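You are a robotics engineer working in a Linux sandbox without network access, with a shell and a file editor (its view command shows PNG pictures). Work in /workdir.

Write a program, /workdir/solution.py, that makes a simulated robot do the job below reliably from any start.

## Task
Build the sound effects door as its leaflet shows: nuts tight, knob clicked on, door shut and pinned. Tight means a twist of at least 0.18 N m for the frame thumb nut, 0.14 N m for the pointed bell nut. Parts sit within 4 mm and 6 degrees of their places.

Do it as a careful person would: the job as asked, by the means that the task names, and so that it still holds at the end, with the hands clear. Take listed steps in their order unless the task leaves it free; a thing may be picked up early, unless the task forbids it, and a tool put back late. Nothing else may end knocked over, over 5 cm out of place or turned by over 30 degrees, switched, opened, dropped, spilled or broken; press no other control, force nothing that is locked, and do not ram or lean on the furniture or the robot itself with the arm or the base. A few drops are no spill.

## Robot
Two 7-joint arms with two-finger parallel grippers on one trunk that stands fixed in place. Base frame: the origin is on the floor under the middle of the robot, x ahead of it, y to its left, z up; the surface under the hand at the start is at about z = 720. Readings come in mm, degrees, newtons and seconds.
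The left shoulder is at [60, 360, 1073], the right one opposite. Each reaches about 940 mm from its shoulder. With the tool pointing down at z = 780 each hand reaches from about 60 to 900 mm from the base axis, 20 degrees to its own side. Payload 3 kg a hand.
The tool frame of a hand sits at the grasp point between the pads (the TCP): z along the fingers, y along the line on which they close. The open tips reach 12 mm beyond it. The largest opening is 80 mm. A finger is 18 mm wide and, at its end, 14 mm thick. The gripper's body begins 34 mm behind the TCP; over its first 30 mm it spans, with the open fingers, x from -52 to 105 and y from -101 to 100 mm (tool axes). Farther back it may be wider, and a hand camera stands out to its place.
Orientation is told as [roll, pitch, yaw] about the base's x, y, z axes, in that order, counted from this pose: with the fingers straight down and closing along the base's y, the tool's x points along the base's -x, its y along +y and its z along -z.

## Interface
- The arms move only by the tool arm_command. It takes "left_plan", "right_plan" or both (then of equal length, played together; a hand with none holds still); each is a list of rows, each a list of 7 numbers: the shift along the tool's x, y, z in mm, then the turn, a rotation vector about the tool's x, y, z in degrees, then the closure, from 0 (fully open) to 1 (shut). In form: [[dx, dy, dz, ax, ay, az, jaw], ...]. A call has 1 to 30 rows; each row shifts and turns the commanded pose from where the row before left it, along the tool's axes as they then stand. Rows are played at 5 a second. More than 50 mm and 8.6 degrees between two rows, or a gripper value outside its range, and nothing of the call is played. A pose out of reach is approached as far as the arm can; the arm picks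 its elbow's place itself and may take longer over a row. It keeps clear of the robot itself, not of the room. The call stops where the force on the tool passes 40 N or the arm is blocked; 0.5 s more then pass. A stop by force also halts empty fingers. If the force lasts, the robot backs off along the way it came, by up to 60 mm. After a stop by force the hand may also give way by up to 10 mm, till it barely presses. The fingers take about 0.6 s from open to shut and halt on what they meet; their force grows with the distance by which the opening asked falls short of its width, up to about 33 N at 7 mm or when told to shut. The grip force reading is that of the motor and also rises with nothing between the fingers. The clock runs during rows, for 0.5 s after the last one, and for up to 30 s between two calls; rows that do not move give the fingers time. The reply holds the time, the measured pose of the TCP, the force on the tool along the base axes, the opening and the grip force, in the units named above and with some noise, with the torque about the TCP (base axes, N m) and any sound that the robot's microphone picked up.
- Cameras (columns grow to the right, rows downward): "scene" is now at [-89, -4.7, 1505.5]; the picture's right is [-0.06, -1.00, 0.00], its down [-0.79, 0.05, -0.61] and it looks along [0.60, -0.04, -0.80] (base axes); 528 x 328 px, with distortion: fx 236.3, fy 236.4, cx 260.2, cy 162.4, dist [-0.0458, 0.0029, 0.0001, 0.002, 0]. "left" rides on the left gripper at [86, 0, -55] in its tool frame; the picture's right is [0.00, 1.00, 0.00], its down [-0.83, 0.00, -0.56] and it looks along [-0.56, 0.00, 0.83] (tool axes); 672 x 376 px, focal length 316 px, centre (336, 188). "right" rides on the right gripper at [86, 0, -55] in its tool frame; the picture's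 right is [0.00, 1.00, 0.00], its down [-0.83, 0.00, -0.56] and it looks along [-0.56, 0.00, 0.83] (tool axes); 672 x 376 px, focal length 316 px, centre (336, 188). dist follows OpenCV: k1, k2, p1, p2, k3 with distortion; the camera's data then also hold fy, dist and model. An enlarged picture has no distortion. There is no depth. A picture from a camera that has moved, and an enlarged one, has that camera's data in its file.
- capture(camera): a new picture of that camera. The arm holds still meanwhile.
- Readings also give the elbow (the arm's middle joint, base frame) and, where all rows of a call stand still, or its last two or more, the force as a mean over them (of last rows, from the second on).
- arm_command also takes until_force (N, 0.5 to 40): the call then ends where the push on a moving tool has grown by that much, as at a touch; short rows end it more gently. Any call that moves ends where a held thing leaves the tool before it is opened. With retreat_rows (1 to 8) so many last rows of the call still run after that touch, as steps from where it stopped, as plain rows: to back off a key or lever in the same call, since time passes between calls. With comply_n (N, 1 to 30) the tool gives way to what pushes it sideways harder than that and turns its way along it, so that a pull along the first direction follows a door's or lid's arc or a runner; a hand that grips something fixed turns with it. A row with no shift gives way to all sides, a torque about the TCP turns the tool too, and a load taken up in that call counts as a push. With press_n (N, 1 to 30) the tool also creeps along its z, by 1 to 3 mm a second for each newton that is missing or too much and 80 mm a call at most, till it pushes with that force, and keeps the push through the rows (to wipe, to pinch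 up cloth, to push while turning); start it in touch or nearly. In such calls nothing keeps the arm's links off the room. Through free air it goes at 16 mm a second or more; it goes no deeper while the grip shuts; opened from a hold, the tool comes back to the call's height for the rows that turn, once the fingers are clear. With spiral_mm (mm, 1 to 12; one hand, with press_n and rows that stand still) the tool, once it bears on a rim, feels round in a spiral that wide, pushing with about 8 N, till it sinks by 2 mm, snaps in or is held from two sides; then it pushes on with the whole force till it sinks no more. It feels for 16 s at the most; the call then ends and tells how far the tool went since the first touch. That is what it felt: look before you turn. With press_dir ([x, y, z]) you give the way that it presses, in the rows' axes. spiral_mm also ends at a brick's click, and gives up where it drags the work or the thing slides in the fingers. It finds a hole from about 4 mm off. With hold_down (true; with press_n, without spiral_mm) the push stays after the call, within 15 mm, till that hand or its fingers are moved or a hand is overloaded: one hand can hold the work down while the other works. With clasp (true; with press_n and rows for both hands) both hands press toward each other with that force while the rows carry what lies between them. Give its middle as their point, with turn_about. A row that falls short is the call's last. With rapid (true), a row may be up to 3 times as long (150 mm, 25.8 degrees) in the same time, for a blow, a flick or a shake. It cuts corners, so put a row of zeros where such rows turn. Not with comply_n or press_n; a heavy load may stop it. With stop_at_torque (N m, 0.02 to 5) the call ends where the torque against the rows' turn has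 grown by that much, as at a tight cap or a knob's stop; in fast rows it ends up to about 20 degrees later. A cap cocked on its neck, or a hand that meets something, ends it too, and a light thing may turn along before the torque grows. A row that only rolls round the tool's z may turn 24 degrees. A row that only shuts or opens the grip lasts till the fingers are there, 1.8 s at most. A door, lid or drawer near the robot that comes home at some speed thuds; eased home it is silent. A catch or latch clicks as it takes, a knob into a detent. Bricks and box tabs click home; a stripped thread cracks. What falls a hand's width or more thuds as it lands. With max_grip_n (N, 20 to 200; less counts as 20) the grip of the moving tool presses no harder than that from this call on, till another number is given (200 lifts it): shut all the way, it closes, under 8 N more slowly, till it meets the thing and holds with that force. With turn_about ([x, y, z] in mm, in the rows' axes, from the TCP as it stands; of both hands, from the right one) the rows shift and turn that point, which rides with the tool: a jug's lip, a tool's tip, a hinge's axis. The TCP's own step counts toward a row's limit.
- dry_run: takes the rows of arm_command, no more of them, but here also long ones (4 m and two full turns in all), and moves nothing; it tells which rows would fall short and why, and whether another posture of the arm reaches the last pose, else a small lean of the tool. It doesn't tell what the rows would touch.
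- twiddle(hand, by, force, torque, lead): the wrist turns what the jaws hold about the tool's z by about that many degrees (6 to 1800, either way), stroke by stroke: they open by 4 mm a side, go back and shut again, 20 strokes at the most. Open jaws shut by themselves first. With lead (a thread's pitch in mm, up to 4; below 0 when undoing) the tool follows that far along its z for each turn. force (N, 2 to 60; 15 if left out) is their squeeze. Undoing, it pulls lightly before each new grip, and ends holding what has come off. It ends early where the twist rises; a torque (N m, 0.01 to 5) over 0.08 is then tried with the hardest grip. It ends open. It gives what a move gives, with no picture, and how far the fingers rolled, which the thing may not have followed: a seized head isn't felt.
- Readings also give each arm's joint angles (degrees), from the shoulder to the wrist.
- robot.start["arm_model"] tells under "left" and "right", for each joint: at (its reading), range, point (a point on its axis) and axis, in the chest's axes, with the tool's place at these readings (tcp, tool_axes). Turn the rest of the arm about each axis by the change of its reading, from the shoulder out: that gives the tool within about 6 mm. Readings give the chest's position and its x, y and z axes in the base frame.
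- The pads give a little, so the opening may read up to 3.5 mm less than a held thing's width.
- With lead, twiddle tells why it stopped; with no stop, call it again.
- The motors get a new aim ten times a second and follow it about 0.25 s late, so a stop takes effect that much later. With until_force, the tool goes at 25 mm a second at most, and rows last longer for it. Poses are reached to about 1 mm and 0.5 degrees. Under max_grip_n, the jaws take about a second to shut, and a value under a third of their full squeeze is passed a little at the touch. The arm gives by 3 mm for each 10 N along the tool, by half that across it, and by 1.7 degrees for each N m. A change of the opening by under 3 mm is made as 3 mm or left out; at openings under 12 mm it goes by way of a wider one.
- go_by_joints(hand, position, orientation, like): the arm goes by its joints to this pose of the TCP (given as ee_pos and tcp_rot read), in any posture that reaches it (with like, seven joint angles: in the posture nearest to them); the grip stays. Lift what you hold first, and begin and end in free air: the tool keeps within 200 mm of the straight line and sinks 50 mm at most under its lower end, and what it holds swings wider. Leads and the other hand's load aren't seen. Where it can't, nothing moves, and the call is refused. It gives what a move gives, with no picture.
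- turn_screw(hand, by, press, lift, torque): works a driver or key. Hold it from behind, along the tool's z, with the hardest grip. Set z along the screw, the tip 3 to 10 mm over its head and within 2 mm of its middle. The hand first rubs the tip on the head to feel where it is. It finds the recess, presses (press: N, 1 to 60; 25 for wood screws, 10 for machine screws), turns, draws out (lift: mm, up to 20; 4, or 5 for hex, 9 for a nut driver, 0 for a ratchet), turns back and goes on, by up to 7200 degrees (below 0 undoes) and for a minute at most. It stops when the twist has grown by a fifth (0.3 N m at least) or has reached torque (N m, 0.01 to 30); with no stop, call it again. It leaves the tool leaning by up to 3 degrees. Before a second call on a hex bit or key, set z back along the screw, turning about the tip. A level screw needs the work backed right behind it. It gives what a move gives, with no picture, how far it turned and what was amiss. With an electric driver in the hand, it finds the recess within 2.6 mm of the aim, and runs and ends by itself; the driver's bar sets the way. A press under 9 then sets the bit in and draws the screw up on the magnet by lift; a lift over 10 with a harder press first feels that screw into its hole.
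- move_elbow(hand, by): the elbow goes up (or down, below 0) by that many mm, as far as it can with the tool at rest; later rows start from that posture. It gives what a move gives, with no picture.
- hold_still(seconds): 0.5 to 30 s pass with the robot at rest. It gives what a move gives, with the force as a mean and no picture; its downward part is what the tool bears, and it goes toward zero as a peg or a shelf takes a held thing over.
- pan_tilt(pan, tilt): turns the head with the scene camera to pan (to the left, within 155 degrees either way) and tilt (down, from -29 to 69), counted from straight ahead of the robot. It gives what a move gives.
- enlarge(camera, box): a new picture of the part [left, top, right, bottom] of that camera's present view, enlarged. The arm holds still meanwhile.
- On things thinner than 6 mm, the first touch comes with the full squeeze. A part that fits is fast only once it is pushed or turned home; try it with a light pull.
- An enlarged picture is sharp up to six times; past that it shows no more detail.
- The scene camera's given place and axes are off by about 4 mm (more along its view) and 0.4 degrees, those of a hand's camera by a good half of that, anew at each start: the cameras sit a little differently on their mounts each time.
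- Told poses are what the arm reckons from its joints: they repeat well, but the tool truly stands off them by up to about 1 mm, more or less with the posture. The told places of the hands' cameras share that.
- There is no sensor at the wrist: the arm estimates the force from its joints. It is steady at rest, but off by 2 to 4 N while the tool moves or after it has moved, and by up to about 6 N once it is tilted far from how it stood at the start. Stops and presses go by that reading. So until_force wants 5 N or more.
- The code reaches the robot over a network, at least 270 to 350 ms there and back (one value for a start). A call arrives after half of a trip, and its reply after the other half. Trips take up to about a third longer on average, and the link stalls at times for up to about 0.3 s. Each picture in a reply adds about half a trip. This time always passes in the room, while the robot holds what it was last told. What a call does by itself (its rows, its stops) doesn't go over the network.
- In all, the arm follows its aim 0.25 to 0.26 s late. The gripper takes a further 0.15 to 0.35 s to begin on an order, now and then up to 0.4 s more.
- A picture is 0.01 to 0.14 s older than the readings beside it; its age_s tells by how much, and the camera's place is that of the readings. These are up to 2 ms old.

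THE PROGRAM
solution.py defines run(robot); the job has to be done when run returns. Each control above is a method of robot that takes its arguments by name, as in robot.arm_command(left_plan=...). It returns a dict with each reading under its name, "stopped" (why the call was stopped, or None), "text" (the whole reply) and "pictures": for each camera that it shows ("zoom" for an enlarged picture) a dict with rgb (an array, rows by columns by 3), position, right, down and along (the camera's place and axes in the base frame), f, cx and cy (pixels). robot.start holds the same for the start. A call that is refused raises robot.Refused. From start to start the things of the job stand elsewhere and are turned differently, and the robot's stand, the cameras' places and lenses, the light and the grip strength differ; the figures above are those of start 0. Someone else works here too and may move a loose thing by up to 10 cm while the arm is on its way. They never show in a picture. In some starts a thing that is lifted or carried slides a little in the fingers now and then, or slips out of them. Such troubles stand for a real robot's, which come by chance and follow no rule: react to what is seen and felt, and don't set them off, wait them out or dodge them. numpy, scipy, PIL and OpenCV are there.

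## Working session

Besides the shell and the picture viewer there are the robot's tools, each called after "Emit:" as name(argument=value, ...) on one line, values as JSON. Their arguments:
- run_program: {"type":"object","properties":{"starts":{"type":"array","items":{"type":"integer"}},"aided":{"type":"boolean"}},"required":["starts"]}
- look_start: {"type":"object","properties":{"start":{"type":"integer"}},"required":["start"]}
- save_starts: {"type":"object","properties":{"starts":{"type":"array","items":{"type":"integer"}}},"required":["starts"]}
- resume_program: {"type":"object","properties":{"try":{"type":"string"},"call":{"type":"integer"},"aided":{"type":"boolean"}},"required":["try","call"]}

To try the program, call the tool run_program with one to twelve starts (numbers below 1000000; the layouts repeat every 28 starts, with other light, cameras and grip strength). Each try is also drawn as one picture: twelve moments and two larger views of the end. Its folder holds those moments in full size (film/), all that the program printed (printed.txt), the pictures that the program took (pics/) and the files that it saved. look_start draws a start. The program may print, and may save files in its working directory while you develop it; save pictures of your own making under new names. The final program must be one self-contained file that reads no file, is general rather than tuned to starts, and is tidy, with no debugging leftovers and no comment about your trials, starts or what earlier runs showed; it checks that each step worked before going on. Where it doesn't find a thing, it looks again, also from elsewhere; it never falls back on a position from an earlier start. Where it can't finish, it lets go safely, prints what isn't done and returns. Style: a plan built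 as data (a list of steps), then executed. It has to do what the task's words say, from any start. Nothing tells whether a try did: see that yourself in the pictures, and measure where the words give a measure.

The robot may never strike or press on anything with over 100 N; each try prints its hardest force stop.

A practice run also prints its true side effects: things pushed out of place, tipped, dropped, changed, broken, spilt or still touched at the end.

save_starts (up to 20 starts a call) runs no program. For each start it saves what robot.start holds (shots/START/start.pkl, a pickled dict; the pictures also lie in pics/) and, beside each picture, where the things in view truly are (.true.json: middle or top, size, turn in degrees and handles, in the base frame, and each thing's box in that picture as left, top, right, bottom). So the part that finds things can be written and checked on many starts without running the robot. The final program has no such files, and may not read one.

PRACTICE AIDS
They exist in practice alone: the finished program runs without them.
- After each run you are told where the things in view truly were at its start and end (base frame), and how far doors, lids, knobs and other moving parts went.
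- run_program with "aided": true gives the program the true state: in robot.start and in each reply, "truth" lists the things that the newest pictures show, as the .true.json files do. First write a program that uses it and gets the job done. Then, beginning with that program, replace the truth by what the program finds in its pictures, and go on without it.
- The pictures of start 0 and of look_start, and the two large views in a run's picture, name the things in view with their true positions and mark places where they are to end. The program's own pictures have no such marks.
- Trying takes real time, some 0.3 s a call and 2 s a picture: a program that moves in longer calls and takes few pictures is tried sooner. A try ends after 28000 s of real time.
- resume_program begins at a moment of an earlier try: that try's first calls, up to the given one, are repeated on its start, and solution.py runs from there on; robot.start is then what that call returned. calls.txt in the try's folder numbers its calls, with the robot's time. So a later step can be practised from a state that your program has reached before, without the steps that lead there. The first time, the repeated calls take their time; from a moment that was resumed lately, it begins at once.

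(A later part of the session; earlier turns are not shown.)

Emit:
run_program(starts=[28,29,30,36,38,40,42,44,49,51,52,55], aided=true)

```text
start 28: the program ran to its end; ended at 14 s after 12 calls; force stops 0; side effects: none; picture: runs/024_start28/film.png
truly, at the start (base frame, mm): door plinth middle [622.0, -24.0, 740.0], turned -140.0 degrees; hinge post middle [702.0, 124.0, 741.0], turned -131.0 degrees; latch post middle [361.0, -147.0, 745.0], turned -125.0 degrees; small door middle [510.0, -279.0, 806.0], turned -141.0 degrees; lintel middle [457.0, -131.0, 746.0], turned -43.0 degrees; bell dome middle [859.0, 123.0, 729.0], turned -77.0 degrees; locking pin middle [634.0, -214.0, 727.0], turned -21.0 degrees; china door knob middle [715.0, -123.0, 733.0], turned -101.0 degrees; frame thumb nut middle [606.0, 259.0, 727.0], turned -39.0 degrees; frame thumb nut middle [396.0, -3.0, 727.0], turned 85.0 degrees; pointed bell nut middle [586.0, 116.0, 731.0], turned -70.0 degrees; slotted door rest middle [518.0, -286.0, 732.0], turned -141.0 degrees; door leaflet middle [820.0, -279.0, 853.0], turned -129.0 degrees; pin block middle [753.0, -60.0, 735.0], turned -135.0 degrees
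truly, at the end (base frame, mm): door plinth middle [622.0, -24.0, 740.0], turned -140.0 degrees; hinge post middle [702.0, 124.0, 741.0], turned -131.0 degrees; latch post middle [361.0, -147.0, 745.0], turned -125.0 degrees; small door middle [510.0, -279.0, 806.0], turned -141.0 degrees; lintel middle [457.0, -131.0, 746.0], turned -43.0 degrees; bell dome middle [859.0, 123.0, 729.0], turned -77.0 degrees; locking pin middle [634.0, -214.0, 727.0], turned -21.0 degrees; china door knob middle [715.0, -123.0, 733.0], turned -101.0 degrees; frame thumb nut middle [606.0, 259.0, 727.0], turned -39.0 degrees; frame thumb nut middle [396.0, -3.0, 727.0], turned 85.0 degrees; pointed bell nut middle [586.0, 116.0, 731.0], turned -70.0 degrees

start 29: the program ran to its end; ended at 14 s after 12 calls; force stops 0; side effects: none; picture: runs/024_start29/film.png
truly, at the start (base frame, mm): door plinth middle [669.0, 280.0, 740.0], turned 48.0 degrees; hinge post middle [745.0, 464.0, 741.0], turned -131.0 degrees; latch post middle [462.0, 130.0, 745.0], turned -138.0 degrees; small door middle [569.0, 10.0, 806.0], turned -134.0 degrees; lintel middle [527.0, 159.0, 746.0], turned -45.0 degrees; bell dome middle [885.0, 297.0, 729.0], turned 46.0 degrees; locking pin middle [523.0, 274.0, 727.0], turned -70.0 degrees; china door knob middle [941.0, 389.0, 733.0], turned -36.0 degrees; frame thumb nut middle [579.0, 335.0, 727.0], turned -129.0 degrees; frame thumb nut middle [723.0, 181.0, 727.0], turned -19.0 degrees; pointed bell nut middle [356.0, 104.0, 731.0], turned -42.0 degrees; slotted door rest middle [578.0, 3.0, 732.0], turned -134.0 degrees; door leaflet middle [906.0, 35.0, 853.0], turned -147.0 degrees
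truly, at the end (base frame, mm): door plinth middle [669.0, 280.0, 740.0], turned 48.0 degrees; hinge post middle [745.0, 464.0, 741.0], turned -131.0 degrees; latch post middle [462.0, 130.0, 745.0], turned -138.0 degrees; small door middle [569.0, 10.0, 806.0], turned -134.0 degrees; lintel middle [527.0, 159.0, 746.0], turned -45.0 degrees; bell dome middle [885.0, 297.0, 729.0], turned 46.0 degrees; locking pin middle [523.0, 274.0, 727.0], turned -70.0 degrees; china door knob middle [941.0, 389.0, 733.0], turned -36.0 degrees; frame thumb nut middle [579.0, 335.0, 727.0], turned -129.0 degrees; frame thumb nut middle [723.0, 181.0, 727.0], turned -19.0 degrees; pointed bell nut middle [356.0, 104.0, 731.0], turned -42.0 degrees

start 30: the program ran to its end; ended at 15 s after 12 calls; force stops 0; side effects: none; picture: runs/024_start30/film.png
truly, at the start (base frame, mm): door plinth middle [676.0, 171.0, 740.0], turned -139.0 degrees; hinge post middle [818.0, 292.0, 741.0], turned -136.0 degrees; latch post middle [471.0, 48.0, 745.0], turned -141.0 degrees; small door middle [690.0, -23.0, 806.0], turned -120.0 degrees; lintel middle [520.0, 107.0, 746.0], turned -47.0 degrees; bell dome middle [660.0, 386.0, 729.0], turned 117.0 degrees; locking pin middle [749.0, 460.0, 727.0], turned 83.0 degrees; china door knob middle [861.0, 416.0, 733.0], turned -129.0 degrees; frame thumb nut middle [607.0, 272.0, 727.0], turned -147.0 degrees; frame thumb nut middle [516.0, 188.0, 727.0], turned 16.0 degrees; pointed bell nut middle [413.0, 16.0, 731.0], turned -113.0 degrees; door leaflet middle [851.0, -122.0, 853.0], turned -129.0 degrees; slotted door rest middle [700.0, -27.0, 732.0], turned -120.0 degrees; pin block middle [824.0,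 152.0, 735.0], turned -135.0 degrees
truly, at the end (base frame, mm): door plinth middle [676.0, 171.0, 740.0], turned -139.0 degrees; hinge post middle [818.0, 292.0, 741.0], turned -136.0 degrees; latch post middle [471.0, 48.0, 745.0], turned -141.0 degrees; small door middle [690.0, -23.0, 806.0], turned -120.0 degrees; lintel middle [520.0, 107.0, 746.0], turned -47.0 degrees; bell dome middle [660.0, 386.0, 729.0], turned 117.0 degrees; locking pin middle [749.0, 460.0, 727.0], turned 83.0 degrees; china door knob middle [861.0, 416.0, 733.0], turned -129.0 degrees; frame thumb nut middle [607.0, 272.0, 727.0], turned -147.0 degrees; frame thumb nut middle [516.0, 188.0, 727.0], turned 16.0 degrees; pointed bell nut middle [413.0, 16.0, 731.0], turned -113.0 degrees

start 36: the program ran to its end; ended at 15 s after 12 calls; force stops 0; side effects: none; picture: runs/024_start36/film.png
truly, at the start (base frame, mm): door plinth middle [591.0, -337.0, 740.0], turned -175.0 degrees; hinge post middle [749.0, -287.0, 741.0], turned -178.0 degrees; latch post middle [347.0, -262.0, 745.0], turned 177.0 degrees; small door middle [421.0, -457.0, 806.0], turned -177.0 degrees; lintel middle [436.0, -226.0, 746.0], turned -94.0 degrees; bell dome middle [783.0, -458.0, 729.0], turned 151.0 degrees; locking pin middle [887.0, -480.0, 727.0], turned 86.0 degrees; china door knob middle [525.0, -228.0, 733.0], turned 78.0 degrees; frame thumb nut middle [826.0, -156.0, 727.0], turned 148.0 degrees; frame thumb nut middle [544.0, -488.0, 727.0], turned 51.0 degrees; pointed bell nut middle [600.0, -159.0, 731.0], turned -99.0 degrees; slotted door rest middle [423.0, -468.0, 732.0], turned -177.0 degrees; door leaflet middle [629.0, -644.0, 853.0],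 turned -176.0 degrees
truly, at the end (base frame, mm): door plinth middle [591.0, -337.0, 740.0], turned -175.0 degrees; hinge post middle [749.0, -287.0, 741.0], turned -178.0 degrees; latch post middle [347.0, -262.0, 745.0], turned 177.0 degrees; small door middle [421.0, -457.0, 806.0], turned -177.0 degrees; lintel middle [436.0, -226.0, 746.0], turned -94.0 degrees; bell dome middle [783.0, -458.0, 729.0], turned 151.0 degrees; locking pin middle [887.0, -480.0, 727.0], turned 86.0 degrees; china door knob middle [525.0, -228.0, 733.0], turned 78.0 degrees; frame thumb nut middle [826.0, -156.0, 727.0], turned 148.0 degrees; frame thumb nut middle [544.0, -488.0, 727.0], turned 51.0 degrees; pointed bell nut middle [600.0, -159.0, 731.0], turned -99.0 degrees; slotted door rest middle [423.0, -468.0, 732.0], turned -177.0 degrees; door leaflet middle [629.0, -644.0, 853.0], turned -176.0 degrees

start 38: the program ran to its end; ended at 13 s after 12 calls; force stops 0; side effects: none; picture: runs/024_start38/film.png
truly, at the start (base frame, mm): door plinth middle [574.0, 0.0, 740.0], turned -124.0 degrees; hinge post middle [700.0, 115.0, 741.0], turned -141.0 degrees; latch post middle [368.0, -181.0, 745.0], turned -126.0 degrees; small door middle [529.0, -283.0, 806.0], turned -132.0 degrees; lintel middle [445.0, -128.0, 746.0], turned -56.0 degrees; bell dome middle [804.0, 162.0, 729.0], turned -108.0 degrees; locking pin middle [792.0, -34.0, 727.0], turned -116.0 degrees; china door knob middle [714.0, -169.0, 733.0], turned 36.0 degrees; frame thumb nut middle [474.0, 133.0, 727.0], turned 169.0 degrees; frame thumb nut middle [676.0, -65.0, 727.0], turned -11.0 degrees; pointed bell nut middle [551.0, 155.0, 731.0], turned -62.0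 degrees; slotted door rest middle [538.0, -289.0, 732.0], turned -132.0 degrees; door leaflet middle [882.0, -235.0, 853.0], turned -127.0 degrees; pin block middle [753.0, -60.0, 735.0], turned -135.0 degrees; yellow jumper plug middle [927.0, 148.0, 727.0], turned -135.0 degrees
truly, at the end (base frame, mm): door plinth middle [574.0, 0.0, 740.0], turned -124.0 degrees; hinge post middle [700.0, 115.0, 741.0], turned -141.0 degrees; latch post middle [368.0, -181.0, 745.0], turned -126.0 degrees; small door middle [529.0, -283.0, 806.0], turned -132.0 degrees; lintel middle [445.0, -128.0, 746.0], turned -56.0 degrees; bell dome middle [804.0, 162.0, 729.0], turned -108.0 degrees; locking pin middle [792.0, -34.0, 727.0], turned -116.0 degrees; china door knob middle [714.0, -169.0, 733.0], turned 36.0 degrees; frame thumb nut middle [474.0, 133.0, 727.0], turned 169.0 degrees; frame thumb nut middle [676.0, -65.0, 727.0], turned -11.0 degrees; pointed bell nut middle [551.0, 155.0, 731.0], turned -62.0 degrees

start 40: the program ran to its end; ended at 14 s after 12 calls; force stops 0; side effects: none; picture: runs/024_start40/film.png
truly, at the start (base frame, mm): door plinth middle [738.0, 28.0, 740.0], turned -137.0 degrees; hinge post middle [890.0, 200.0, 741.0], turned -118.0 degrees; latch post middle [506.0, -54.0, 745.0], turned -131.0 degrees; small door middle [689.0, -209.0, 806.0], turned -142.0 degrees; lintel middle [590.0, -46.0, 746.0], turned -41.0 degrees; bell dome middle [841.0, -65.0, 729.0], turned 134.0 degrees; locking pin middle [590.0, 88.0, 727.0], turned 17.0 degrees; china door knob middle [627.0, 155.0, 733.0], turned -9.0 degrees; frame thumb nut middle [747.0, 273.0, 727.0], turned -174.0 degrees; frame thumb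 nut middle [536.0, -169.0, 727.0], turned -57.0 degrees; pointed bell nut middle [658.0, 113.0, 731.0], turned 29.0 degrees; slotted door rest middle [697.0, -216.0, 732.0], turned -142.0 degrees
truly, at the end (base frame, mm): door plinth middle [738.0, 28.0, 740.0], turned -137.0 degrees; hinge post middle [890.0, 200.0, 741.0], turned -118.0 degrees; latch post middle [506.0, -54.0, 745.0], turned -131.0 degrees; small door middle [689.0, -209.0, 806.0], turned -142.0 degrees; lintel middle [590.0, -46.0, 746.0], turned -41.0 degrees; bell dome middle [841.0, -65.0, 729.0], turned 134.0 degrees; locking pin middle [590.0, 88.0, 727.0], turned 17.0 degrees; china door knob middle [627.0, 155.0, 733.0], turned -9.0 degrees; frame thumb nut middle [747.0, 273.0, 727.0], turned -174.0 degrees; frame thumb nut middle [536.0, -169.0, 727.0], turned -57.0 degrees; pointed bell nut middle [658.0, 113.0, 731.0], turned 29.0 degrees

start 42: the program ran to its end; ended at 15 s after 12 calls; force stops 0; side effects: none; picture: runs/024_start42/film.png
truly, at the start (base frame, mm): door plinth middle [622.0, 147.0, 740.0], turned -117.0 degrees; hinge post middle [694.0, 306.0, 741.0], turned -135.0 degrees; latch post middle [426.0, 23.0, 745.0], turned -132.0 degrees; small door middle [578.0, -117.0, 806.0], turned -147.0 degrees; lintel middle [471.0, 56.0, 746.0], turned -46.0 degrees; bell dome middle [862.0, 195.0, 729.0], turned 117.0 degrees; locking pin middle [700.0, 19.0, 727.0], turned 31.0 degrees; china door knob middle [502.0, 242.0, 733.0], turned -60.0 degrees; frame thumb nut middle [560.0, 290.0, 727.0], turned 173.0 degrees; frame thumb nut middle [827.0, 323.0, 727.0], turned -144.0 degrees; pointed bell nut middle [484.0, -114.0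, 731.0], turned -103.0 degrees; slotted door rest middle [585.0, -125.0, 732.0], turned -147.0 degrees
truly, at the end (base frame, mm): door plinth middle [622.0, 147.0, 740.0], turned -117.0 degrees; hinge post middle [694.0, 306.0, 741.0], turned -135.0 degrees; latch post middle [426.0, 23.0, 745.0], turned -132.0 degrees; small door middle [578.0, -117.0, 806.0], turned -147.0 degrees; lintel middle [471.0, 56.0, 746.0], turned -46.0 degrees; bell dome middle [862.0, 195.0, 729.0], turned 117.0 degrees; locking pin middle [700.0, 19.0, 727.0], turned 31.0 degrees; china door knob middle [502.0, 242.0, 733.0], turned -60.0 degrees; frame thumb nut middle [560.0, 290.0, 727.0], turned 173.0 degrees; frame thumb nut middle [827.0, 323.0, 727.0], turned -144.0 degrees; pointed bell nut middle [484.0, -114.0, 731.0], turned -103.0 degrees

start 44: the program ran to its end; ended at 17 s after 13 calls; force stops 0; side effects: none; picture: runs/024_start44/film.png
truly, at the start (base frame, mm): door plinth middle [631.0, 137.0, 740.0], turned 38.0 degrees; hinge post middle [745.0, 288.0, 741.0], turned -131.0 degrees; latch post middle [429.0, -8.0, 745.0], turned -152.0 degrees; small door middle [584.0, -98.0, 806.0], turned -118.0 degrees; lintel middle [491.0, 53.0, 746.0], turned -45.0 degrees; bell dome middle [718.0, 17.0, 729.0], turned -32.0 degrees; locking pin middle [711.0, 399.0, 727.0], turned 58.0 degrees; china door knob middle [879.0, 197.0, 733.0], turned 66.0 degrees; frame thumb nut middle [573.0, 230.0, 727.0], turned 34.0 degrees; frame thumb nut middle [578.0, 352.0, 727.0], turned -37.0 degrees; pointed bell nut middle [539.0, 307.0, 731.0], turned 4.0 degrees; slotted door rest middle [594.0, -102.0, 732.0], turned -118.0 degrees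; door leaflet middle [857.0, -105.0, 853.0], turned -143.0 degrees; pin block middle [788.0, 117.0, 735.0], turned -135.0 degrees
truly, at the end (base frame, mm): door plinth middle [631.0, 137.0, 740.0], turned 38.0 degrees; hinge post middle [745.0, 288.0, 741.0], turned -131.0 degrees; latch post middle [429.0, -8.0, 745.0], turned -152.0 degrees; small door middle [584.0, -98.0, 806.0], turned -118.0 degrees; lintel middle [491.0, 53.0, 746.0], turned -45.0 degrees; bell dome middle [718.0, 17.0, 729.0], turned -32.0 degrees; locking pin middle [711.0, 399.0, 727.0], turned 58.0 degrees; china door knob middle [879.0, 197.0, 733.0], turned 66.0 degrees; frame thumb nut middle [573.0, 230.0, 727.0], turned 34.0 degrees; frame thumb nut middle [578.0, 352.0, 727.0], turned -37.0 degrees; pointed bell nut middle [539.0, 307.0, 731.0], turned 4.0 degrees

start 49: the program ran to its end; ended at 15 s after 12 calls; force stops 0; side effects: none; picture: runs/024_start49/film.png
truly, at the start (base frame, mm): door plinth middle [639.0, 163.0, 740.0], turned 123.0 degrees; hinge post middle [728.0, 369.0, 741.0], turned -132.0 degrees; latch post middle [403.0, 73.0, 745.0], turned -131.0 degrees; small door middle [554.0, -34.0, 806.0], turned -116.0 degrees; lintel middle [492.0, 124.0, 746.0], turned -49.0 degrees; bell dome middle [746.0, 249.0, 729.0], turned -151.0 degrees; locking pin middle [587.0, 351.0, 727.0], turned -147.0 degrees; china door knob middle [478.0, 317.0, 733.0], turned -92.0 degrees; frame thumb nut middle [567.0, 411.0, 727.0], turned 21.0 degrees; frame thumb nut middle [722.0, 510.0, 727.0], turned 176.0 degrees; pointed bell nut middle [630.0, 400.0, 731.0], turned -138.0 degrees; slotted door rest middle [565.0, -37.0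, 732.0], turned -116.0 degrees; pin block middle [788.0, 187.0, 735.0], turned -135.0 degrees
truly, at the end (base frame, mm): door plinth middle [639.0, 163.0, 740.0], turned 123.0 degrees; hinge post middle [728.0, 369.0, 741.0], turned -132.0 degrees; latch post middle [403.0, 73.0, 745.0], turned -131.0 degrees; small door middle [554.0, -34.0, 806.0], turned -116.0 degrees; lintel middle [492.0, 124.0, 746.0], turned -49.0 degrees; bell dome middle [746.0, 249.0, 729.0], turned -151.0 degrees; locking pin middle [587.0, 351.0, 727.0], turned -147.0 degrees; china door knob middle [478.0, 317.0, 733.0], turned -92.0 degrees; frame thumb nut middle [567.0, 411.0, 727.0], turned 21.0 degrees; frame thumb nut middle [722.0, 510.0, 727.0], turned 176.0 degrees; pointed bell nut middle [630.0, 400.0, 731.0], turned -138.0 degrees

start 51: the program ran to its end; ended at 15 s after 12 calls; force stops 0; side effects: none; picture: runs/024_start51/film.png
truly, at the start (base frame, mm): door plinth middle [634.0, 101.0, 740.0], turned -128.0 degrees; hinge post middle [784.0, 169.0, 741.0], turned -137.0 degrees; latch post middle [383.0, -42.0, 745.0], turned -118.0 degrees; small door middle [580.0, -137.0, 806.0], turned -143.0 degrees; lintel middle [487.0, -14.0, 746.0], turned -44.0 degrees; bell dome middle [892.0, 169.0, 729.0], turned 52.0 degrees; locking pin middle [670.0, -84.0, 727.0], turned -133.0 degrees; china door knob middle [606.0, 236.0, 733.0], turned -128.0 degrees; frame thumb nut middle [496.0, 173.0, 727.0], turned -136.0 degrees; frame thumb nut middle [445.0, 153.0, 727.0], turned -148.0 degrees; pointed bell nut middle [742.0, 28.0, 731.0], turned -104.0 degrees; slotted door rest middle [588.0, -144.0, 732.0], turned -143.0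 degrees; door leaflet middle [830.0, -173.0, 853.0], turned -143.0 degrees
truly, at the end (base frame, mm): door plinth middle [634.0, 101.0, 740.0], turned -128.0 degrees; hinge post middle [784.0, 169.0, 741.0], turned -137.0 degrees; latch post middle [383.0, -42.0, 745.0], turned -118.0 degrees; small door middle [580.0, -137.0, 806.0], turned -143.0 degrees; lintel middle [487.0, -14.0, 746.0], turned -44.0 degrees; bell dome middle [892.0, 169.0, 729.0], turned 52.0 degrees; locking pin middle [670.0, -84.0, 727.0], turned -133.0 degrees; china door knob middle [606.0, 236.0, 733.0], turned -128.0 degrees; frame thumb nut middle [496.0, 173.0, 727.0], turned -136.0 degrees; frame thumb nut middle [445.0, 153.0, 727.0], turned -148.0 degrees; pointed bell nut middle [742.0, 28.0, 731.0], turned -104.0 degrees

start 52: the program ran to its end; ended at 14 s after 12 calls; force stops 0; side effects: none; picture: runs/024_start52/film.png
truly, at the start (base frame, mm): door plinth middle [591.0, 208.0, 740.0], turned -136.0 degrees; hinge post middle [668.0, 383.0, 741.0], turned -134.0 degrees; latch post middle [409.0, 53.0, 745.0], turned -136.0 degrees; small door middle [523.0, -80.0, 806.0], turned -149.0 degrees; lintel middle [436.0, 104.0, 746.0], turned -46.0 degrees; bell dome middle [616.0, 55.0, 729.0], turned -17.0 degrees; locking pin middle [816.0, 207.0, 727.0], turned -108.0 degrees; china door knob middle [885.0, 212.0, 733.0], turned 146.0 degrees; frame thumb nut middle [717.0, 418.0, 727.0], turned 42.0 degrees; frame thumb nut middle [735.0, 208.0, 727.0], turned 155.0 degrees; pointed bell nut middle [481.0, 310.0, 731.0], turned -50.0 degrees; slotted door rest middle [530.0, -89.0, 732.0], turned -149.0 degrees; door leaflet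 middle [823.0, -73.0, 853.0], turned -140.0 degrees; pin block middle [753.0, 152.0, 735.0], turned -135.0 degrees
truly, at the end (base frame, mm): door plinth middle [591.0, 208.0, 740.0], turned -136.0 degrees; hinge post middle [668.0, 383.0, 741.0], turned -134.0 degrees; latch post middle [409.0, 53.0, 745.0], turned -136.0 degrees; small door middle [523.0, -80.0, 806.0], turned -149.0 degrees; lintel middle [436.0, 104.0, 746.0], turned -46.0 degrees; bell dome middle [616.0, 55.0, 729.0], turned -17.0 degrees; china door knob middle [885.0, 212.0, 733.0], turned 146.0 degrees; frame thumb nut middle [717.0, 418.0, 727.0], turned 42.0 degrees; frame thumb nut middle [735.0, 208.0, 727.0], turned 155.0 degrees; pointed bell nut middle [481.0, 310.0, 731.0], turned -50.0 degrees

start 55: the program ran to its end; ended at 14 s after 12 calls; force stops 0; side effects: none; picture: runs/024_start55/film.png
truly, at the start (base frame, mm): door plinth middle [635.0, 56.0, 740.0], turned 135.0 degrees; hinge post middle [792.0, 242.0, 741.0], turned -143.0 degrees; latch post middle [448.0, -22.0, 745.0], turned -123.0 degrees; small door middle [601.0, -131.0, 806.0], turned -125.0 degrees; lintel middle [533.0, 13.0, 746.0], turned -40.0 degrees; bell dome middle [683.0, 219.0, 729.0], turned -19.0 degrees; locking pin middle [736.0, 184.0, 727.0], turned 128.0 degrees; china door knob middle [533.0, 197.0, 733.0], turned 146.0 degrees; frame thumb nut middle [906.0, 280.0, 727.0], turned -103.0 degrees; frame thumb nut middle [452.0, 123.0, 727.0], turned 57.0 degrees; pointed bell nut middle [654.0, 315.0, 731.0], turned 177.0 degrees; slotted door rest middle [611.0, -136.0, 732.0], turned -125.0 degrees
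truly, at the end (base frame, mm): door plinth middle [635.0, 56.0, 740.0], turned 135.0 degrees; hinge post middle [792.0, 242.0, 741.0], turned -143.0 degrees; latch post middle [448.0, -22.0, 745.0], turned -123.0 degrees; small door middle [601.0, -131.0, 806.0], turned -125.0 degrees; lintel middle [533.0, 13.0, 746.0], turned -40.0 degrees; bell dome middle [683.0, 219.0, 729.0], turned -19.0 degrees; locking pin middle [736.0, 184.0, 727.0], turned 128.0 degrees; china door knob middle [533.0, 197.0, 733.0], turned 146.0 degrees; frame thumb nut middle [906.0, 280.0, 727.0], turned -103.0 degrees; frame thumb nut middle [452.0, 123.0, 727.0], turned 57.0 degrees; pointed bell nut middle [654.0, 315.0, 731.0], turned 177.0 degrees
```

```bash
cd /workdir && python3 - <<'EOF'
import cv2,glob,numpy as np
F=sorted(glob.glob('runs/024_start*/over.png'))
I=[]
for f in F:
    im=cv2.resize(cv2.imread(f),None,fx=.44,fy=.44,interpolation=cv2.INTER_AREA); cv2.putText(im,f.split('start')[1][:2],(5,20),0,.7,(0,0,255),2); I.append(im)
cv2.imwrite('v/a.png',np.vstack([np.hstack(I[i:i+3]) for i in range(0,12,3)]))
EOF
```

```text
(no output)
```

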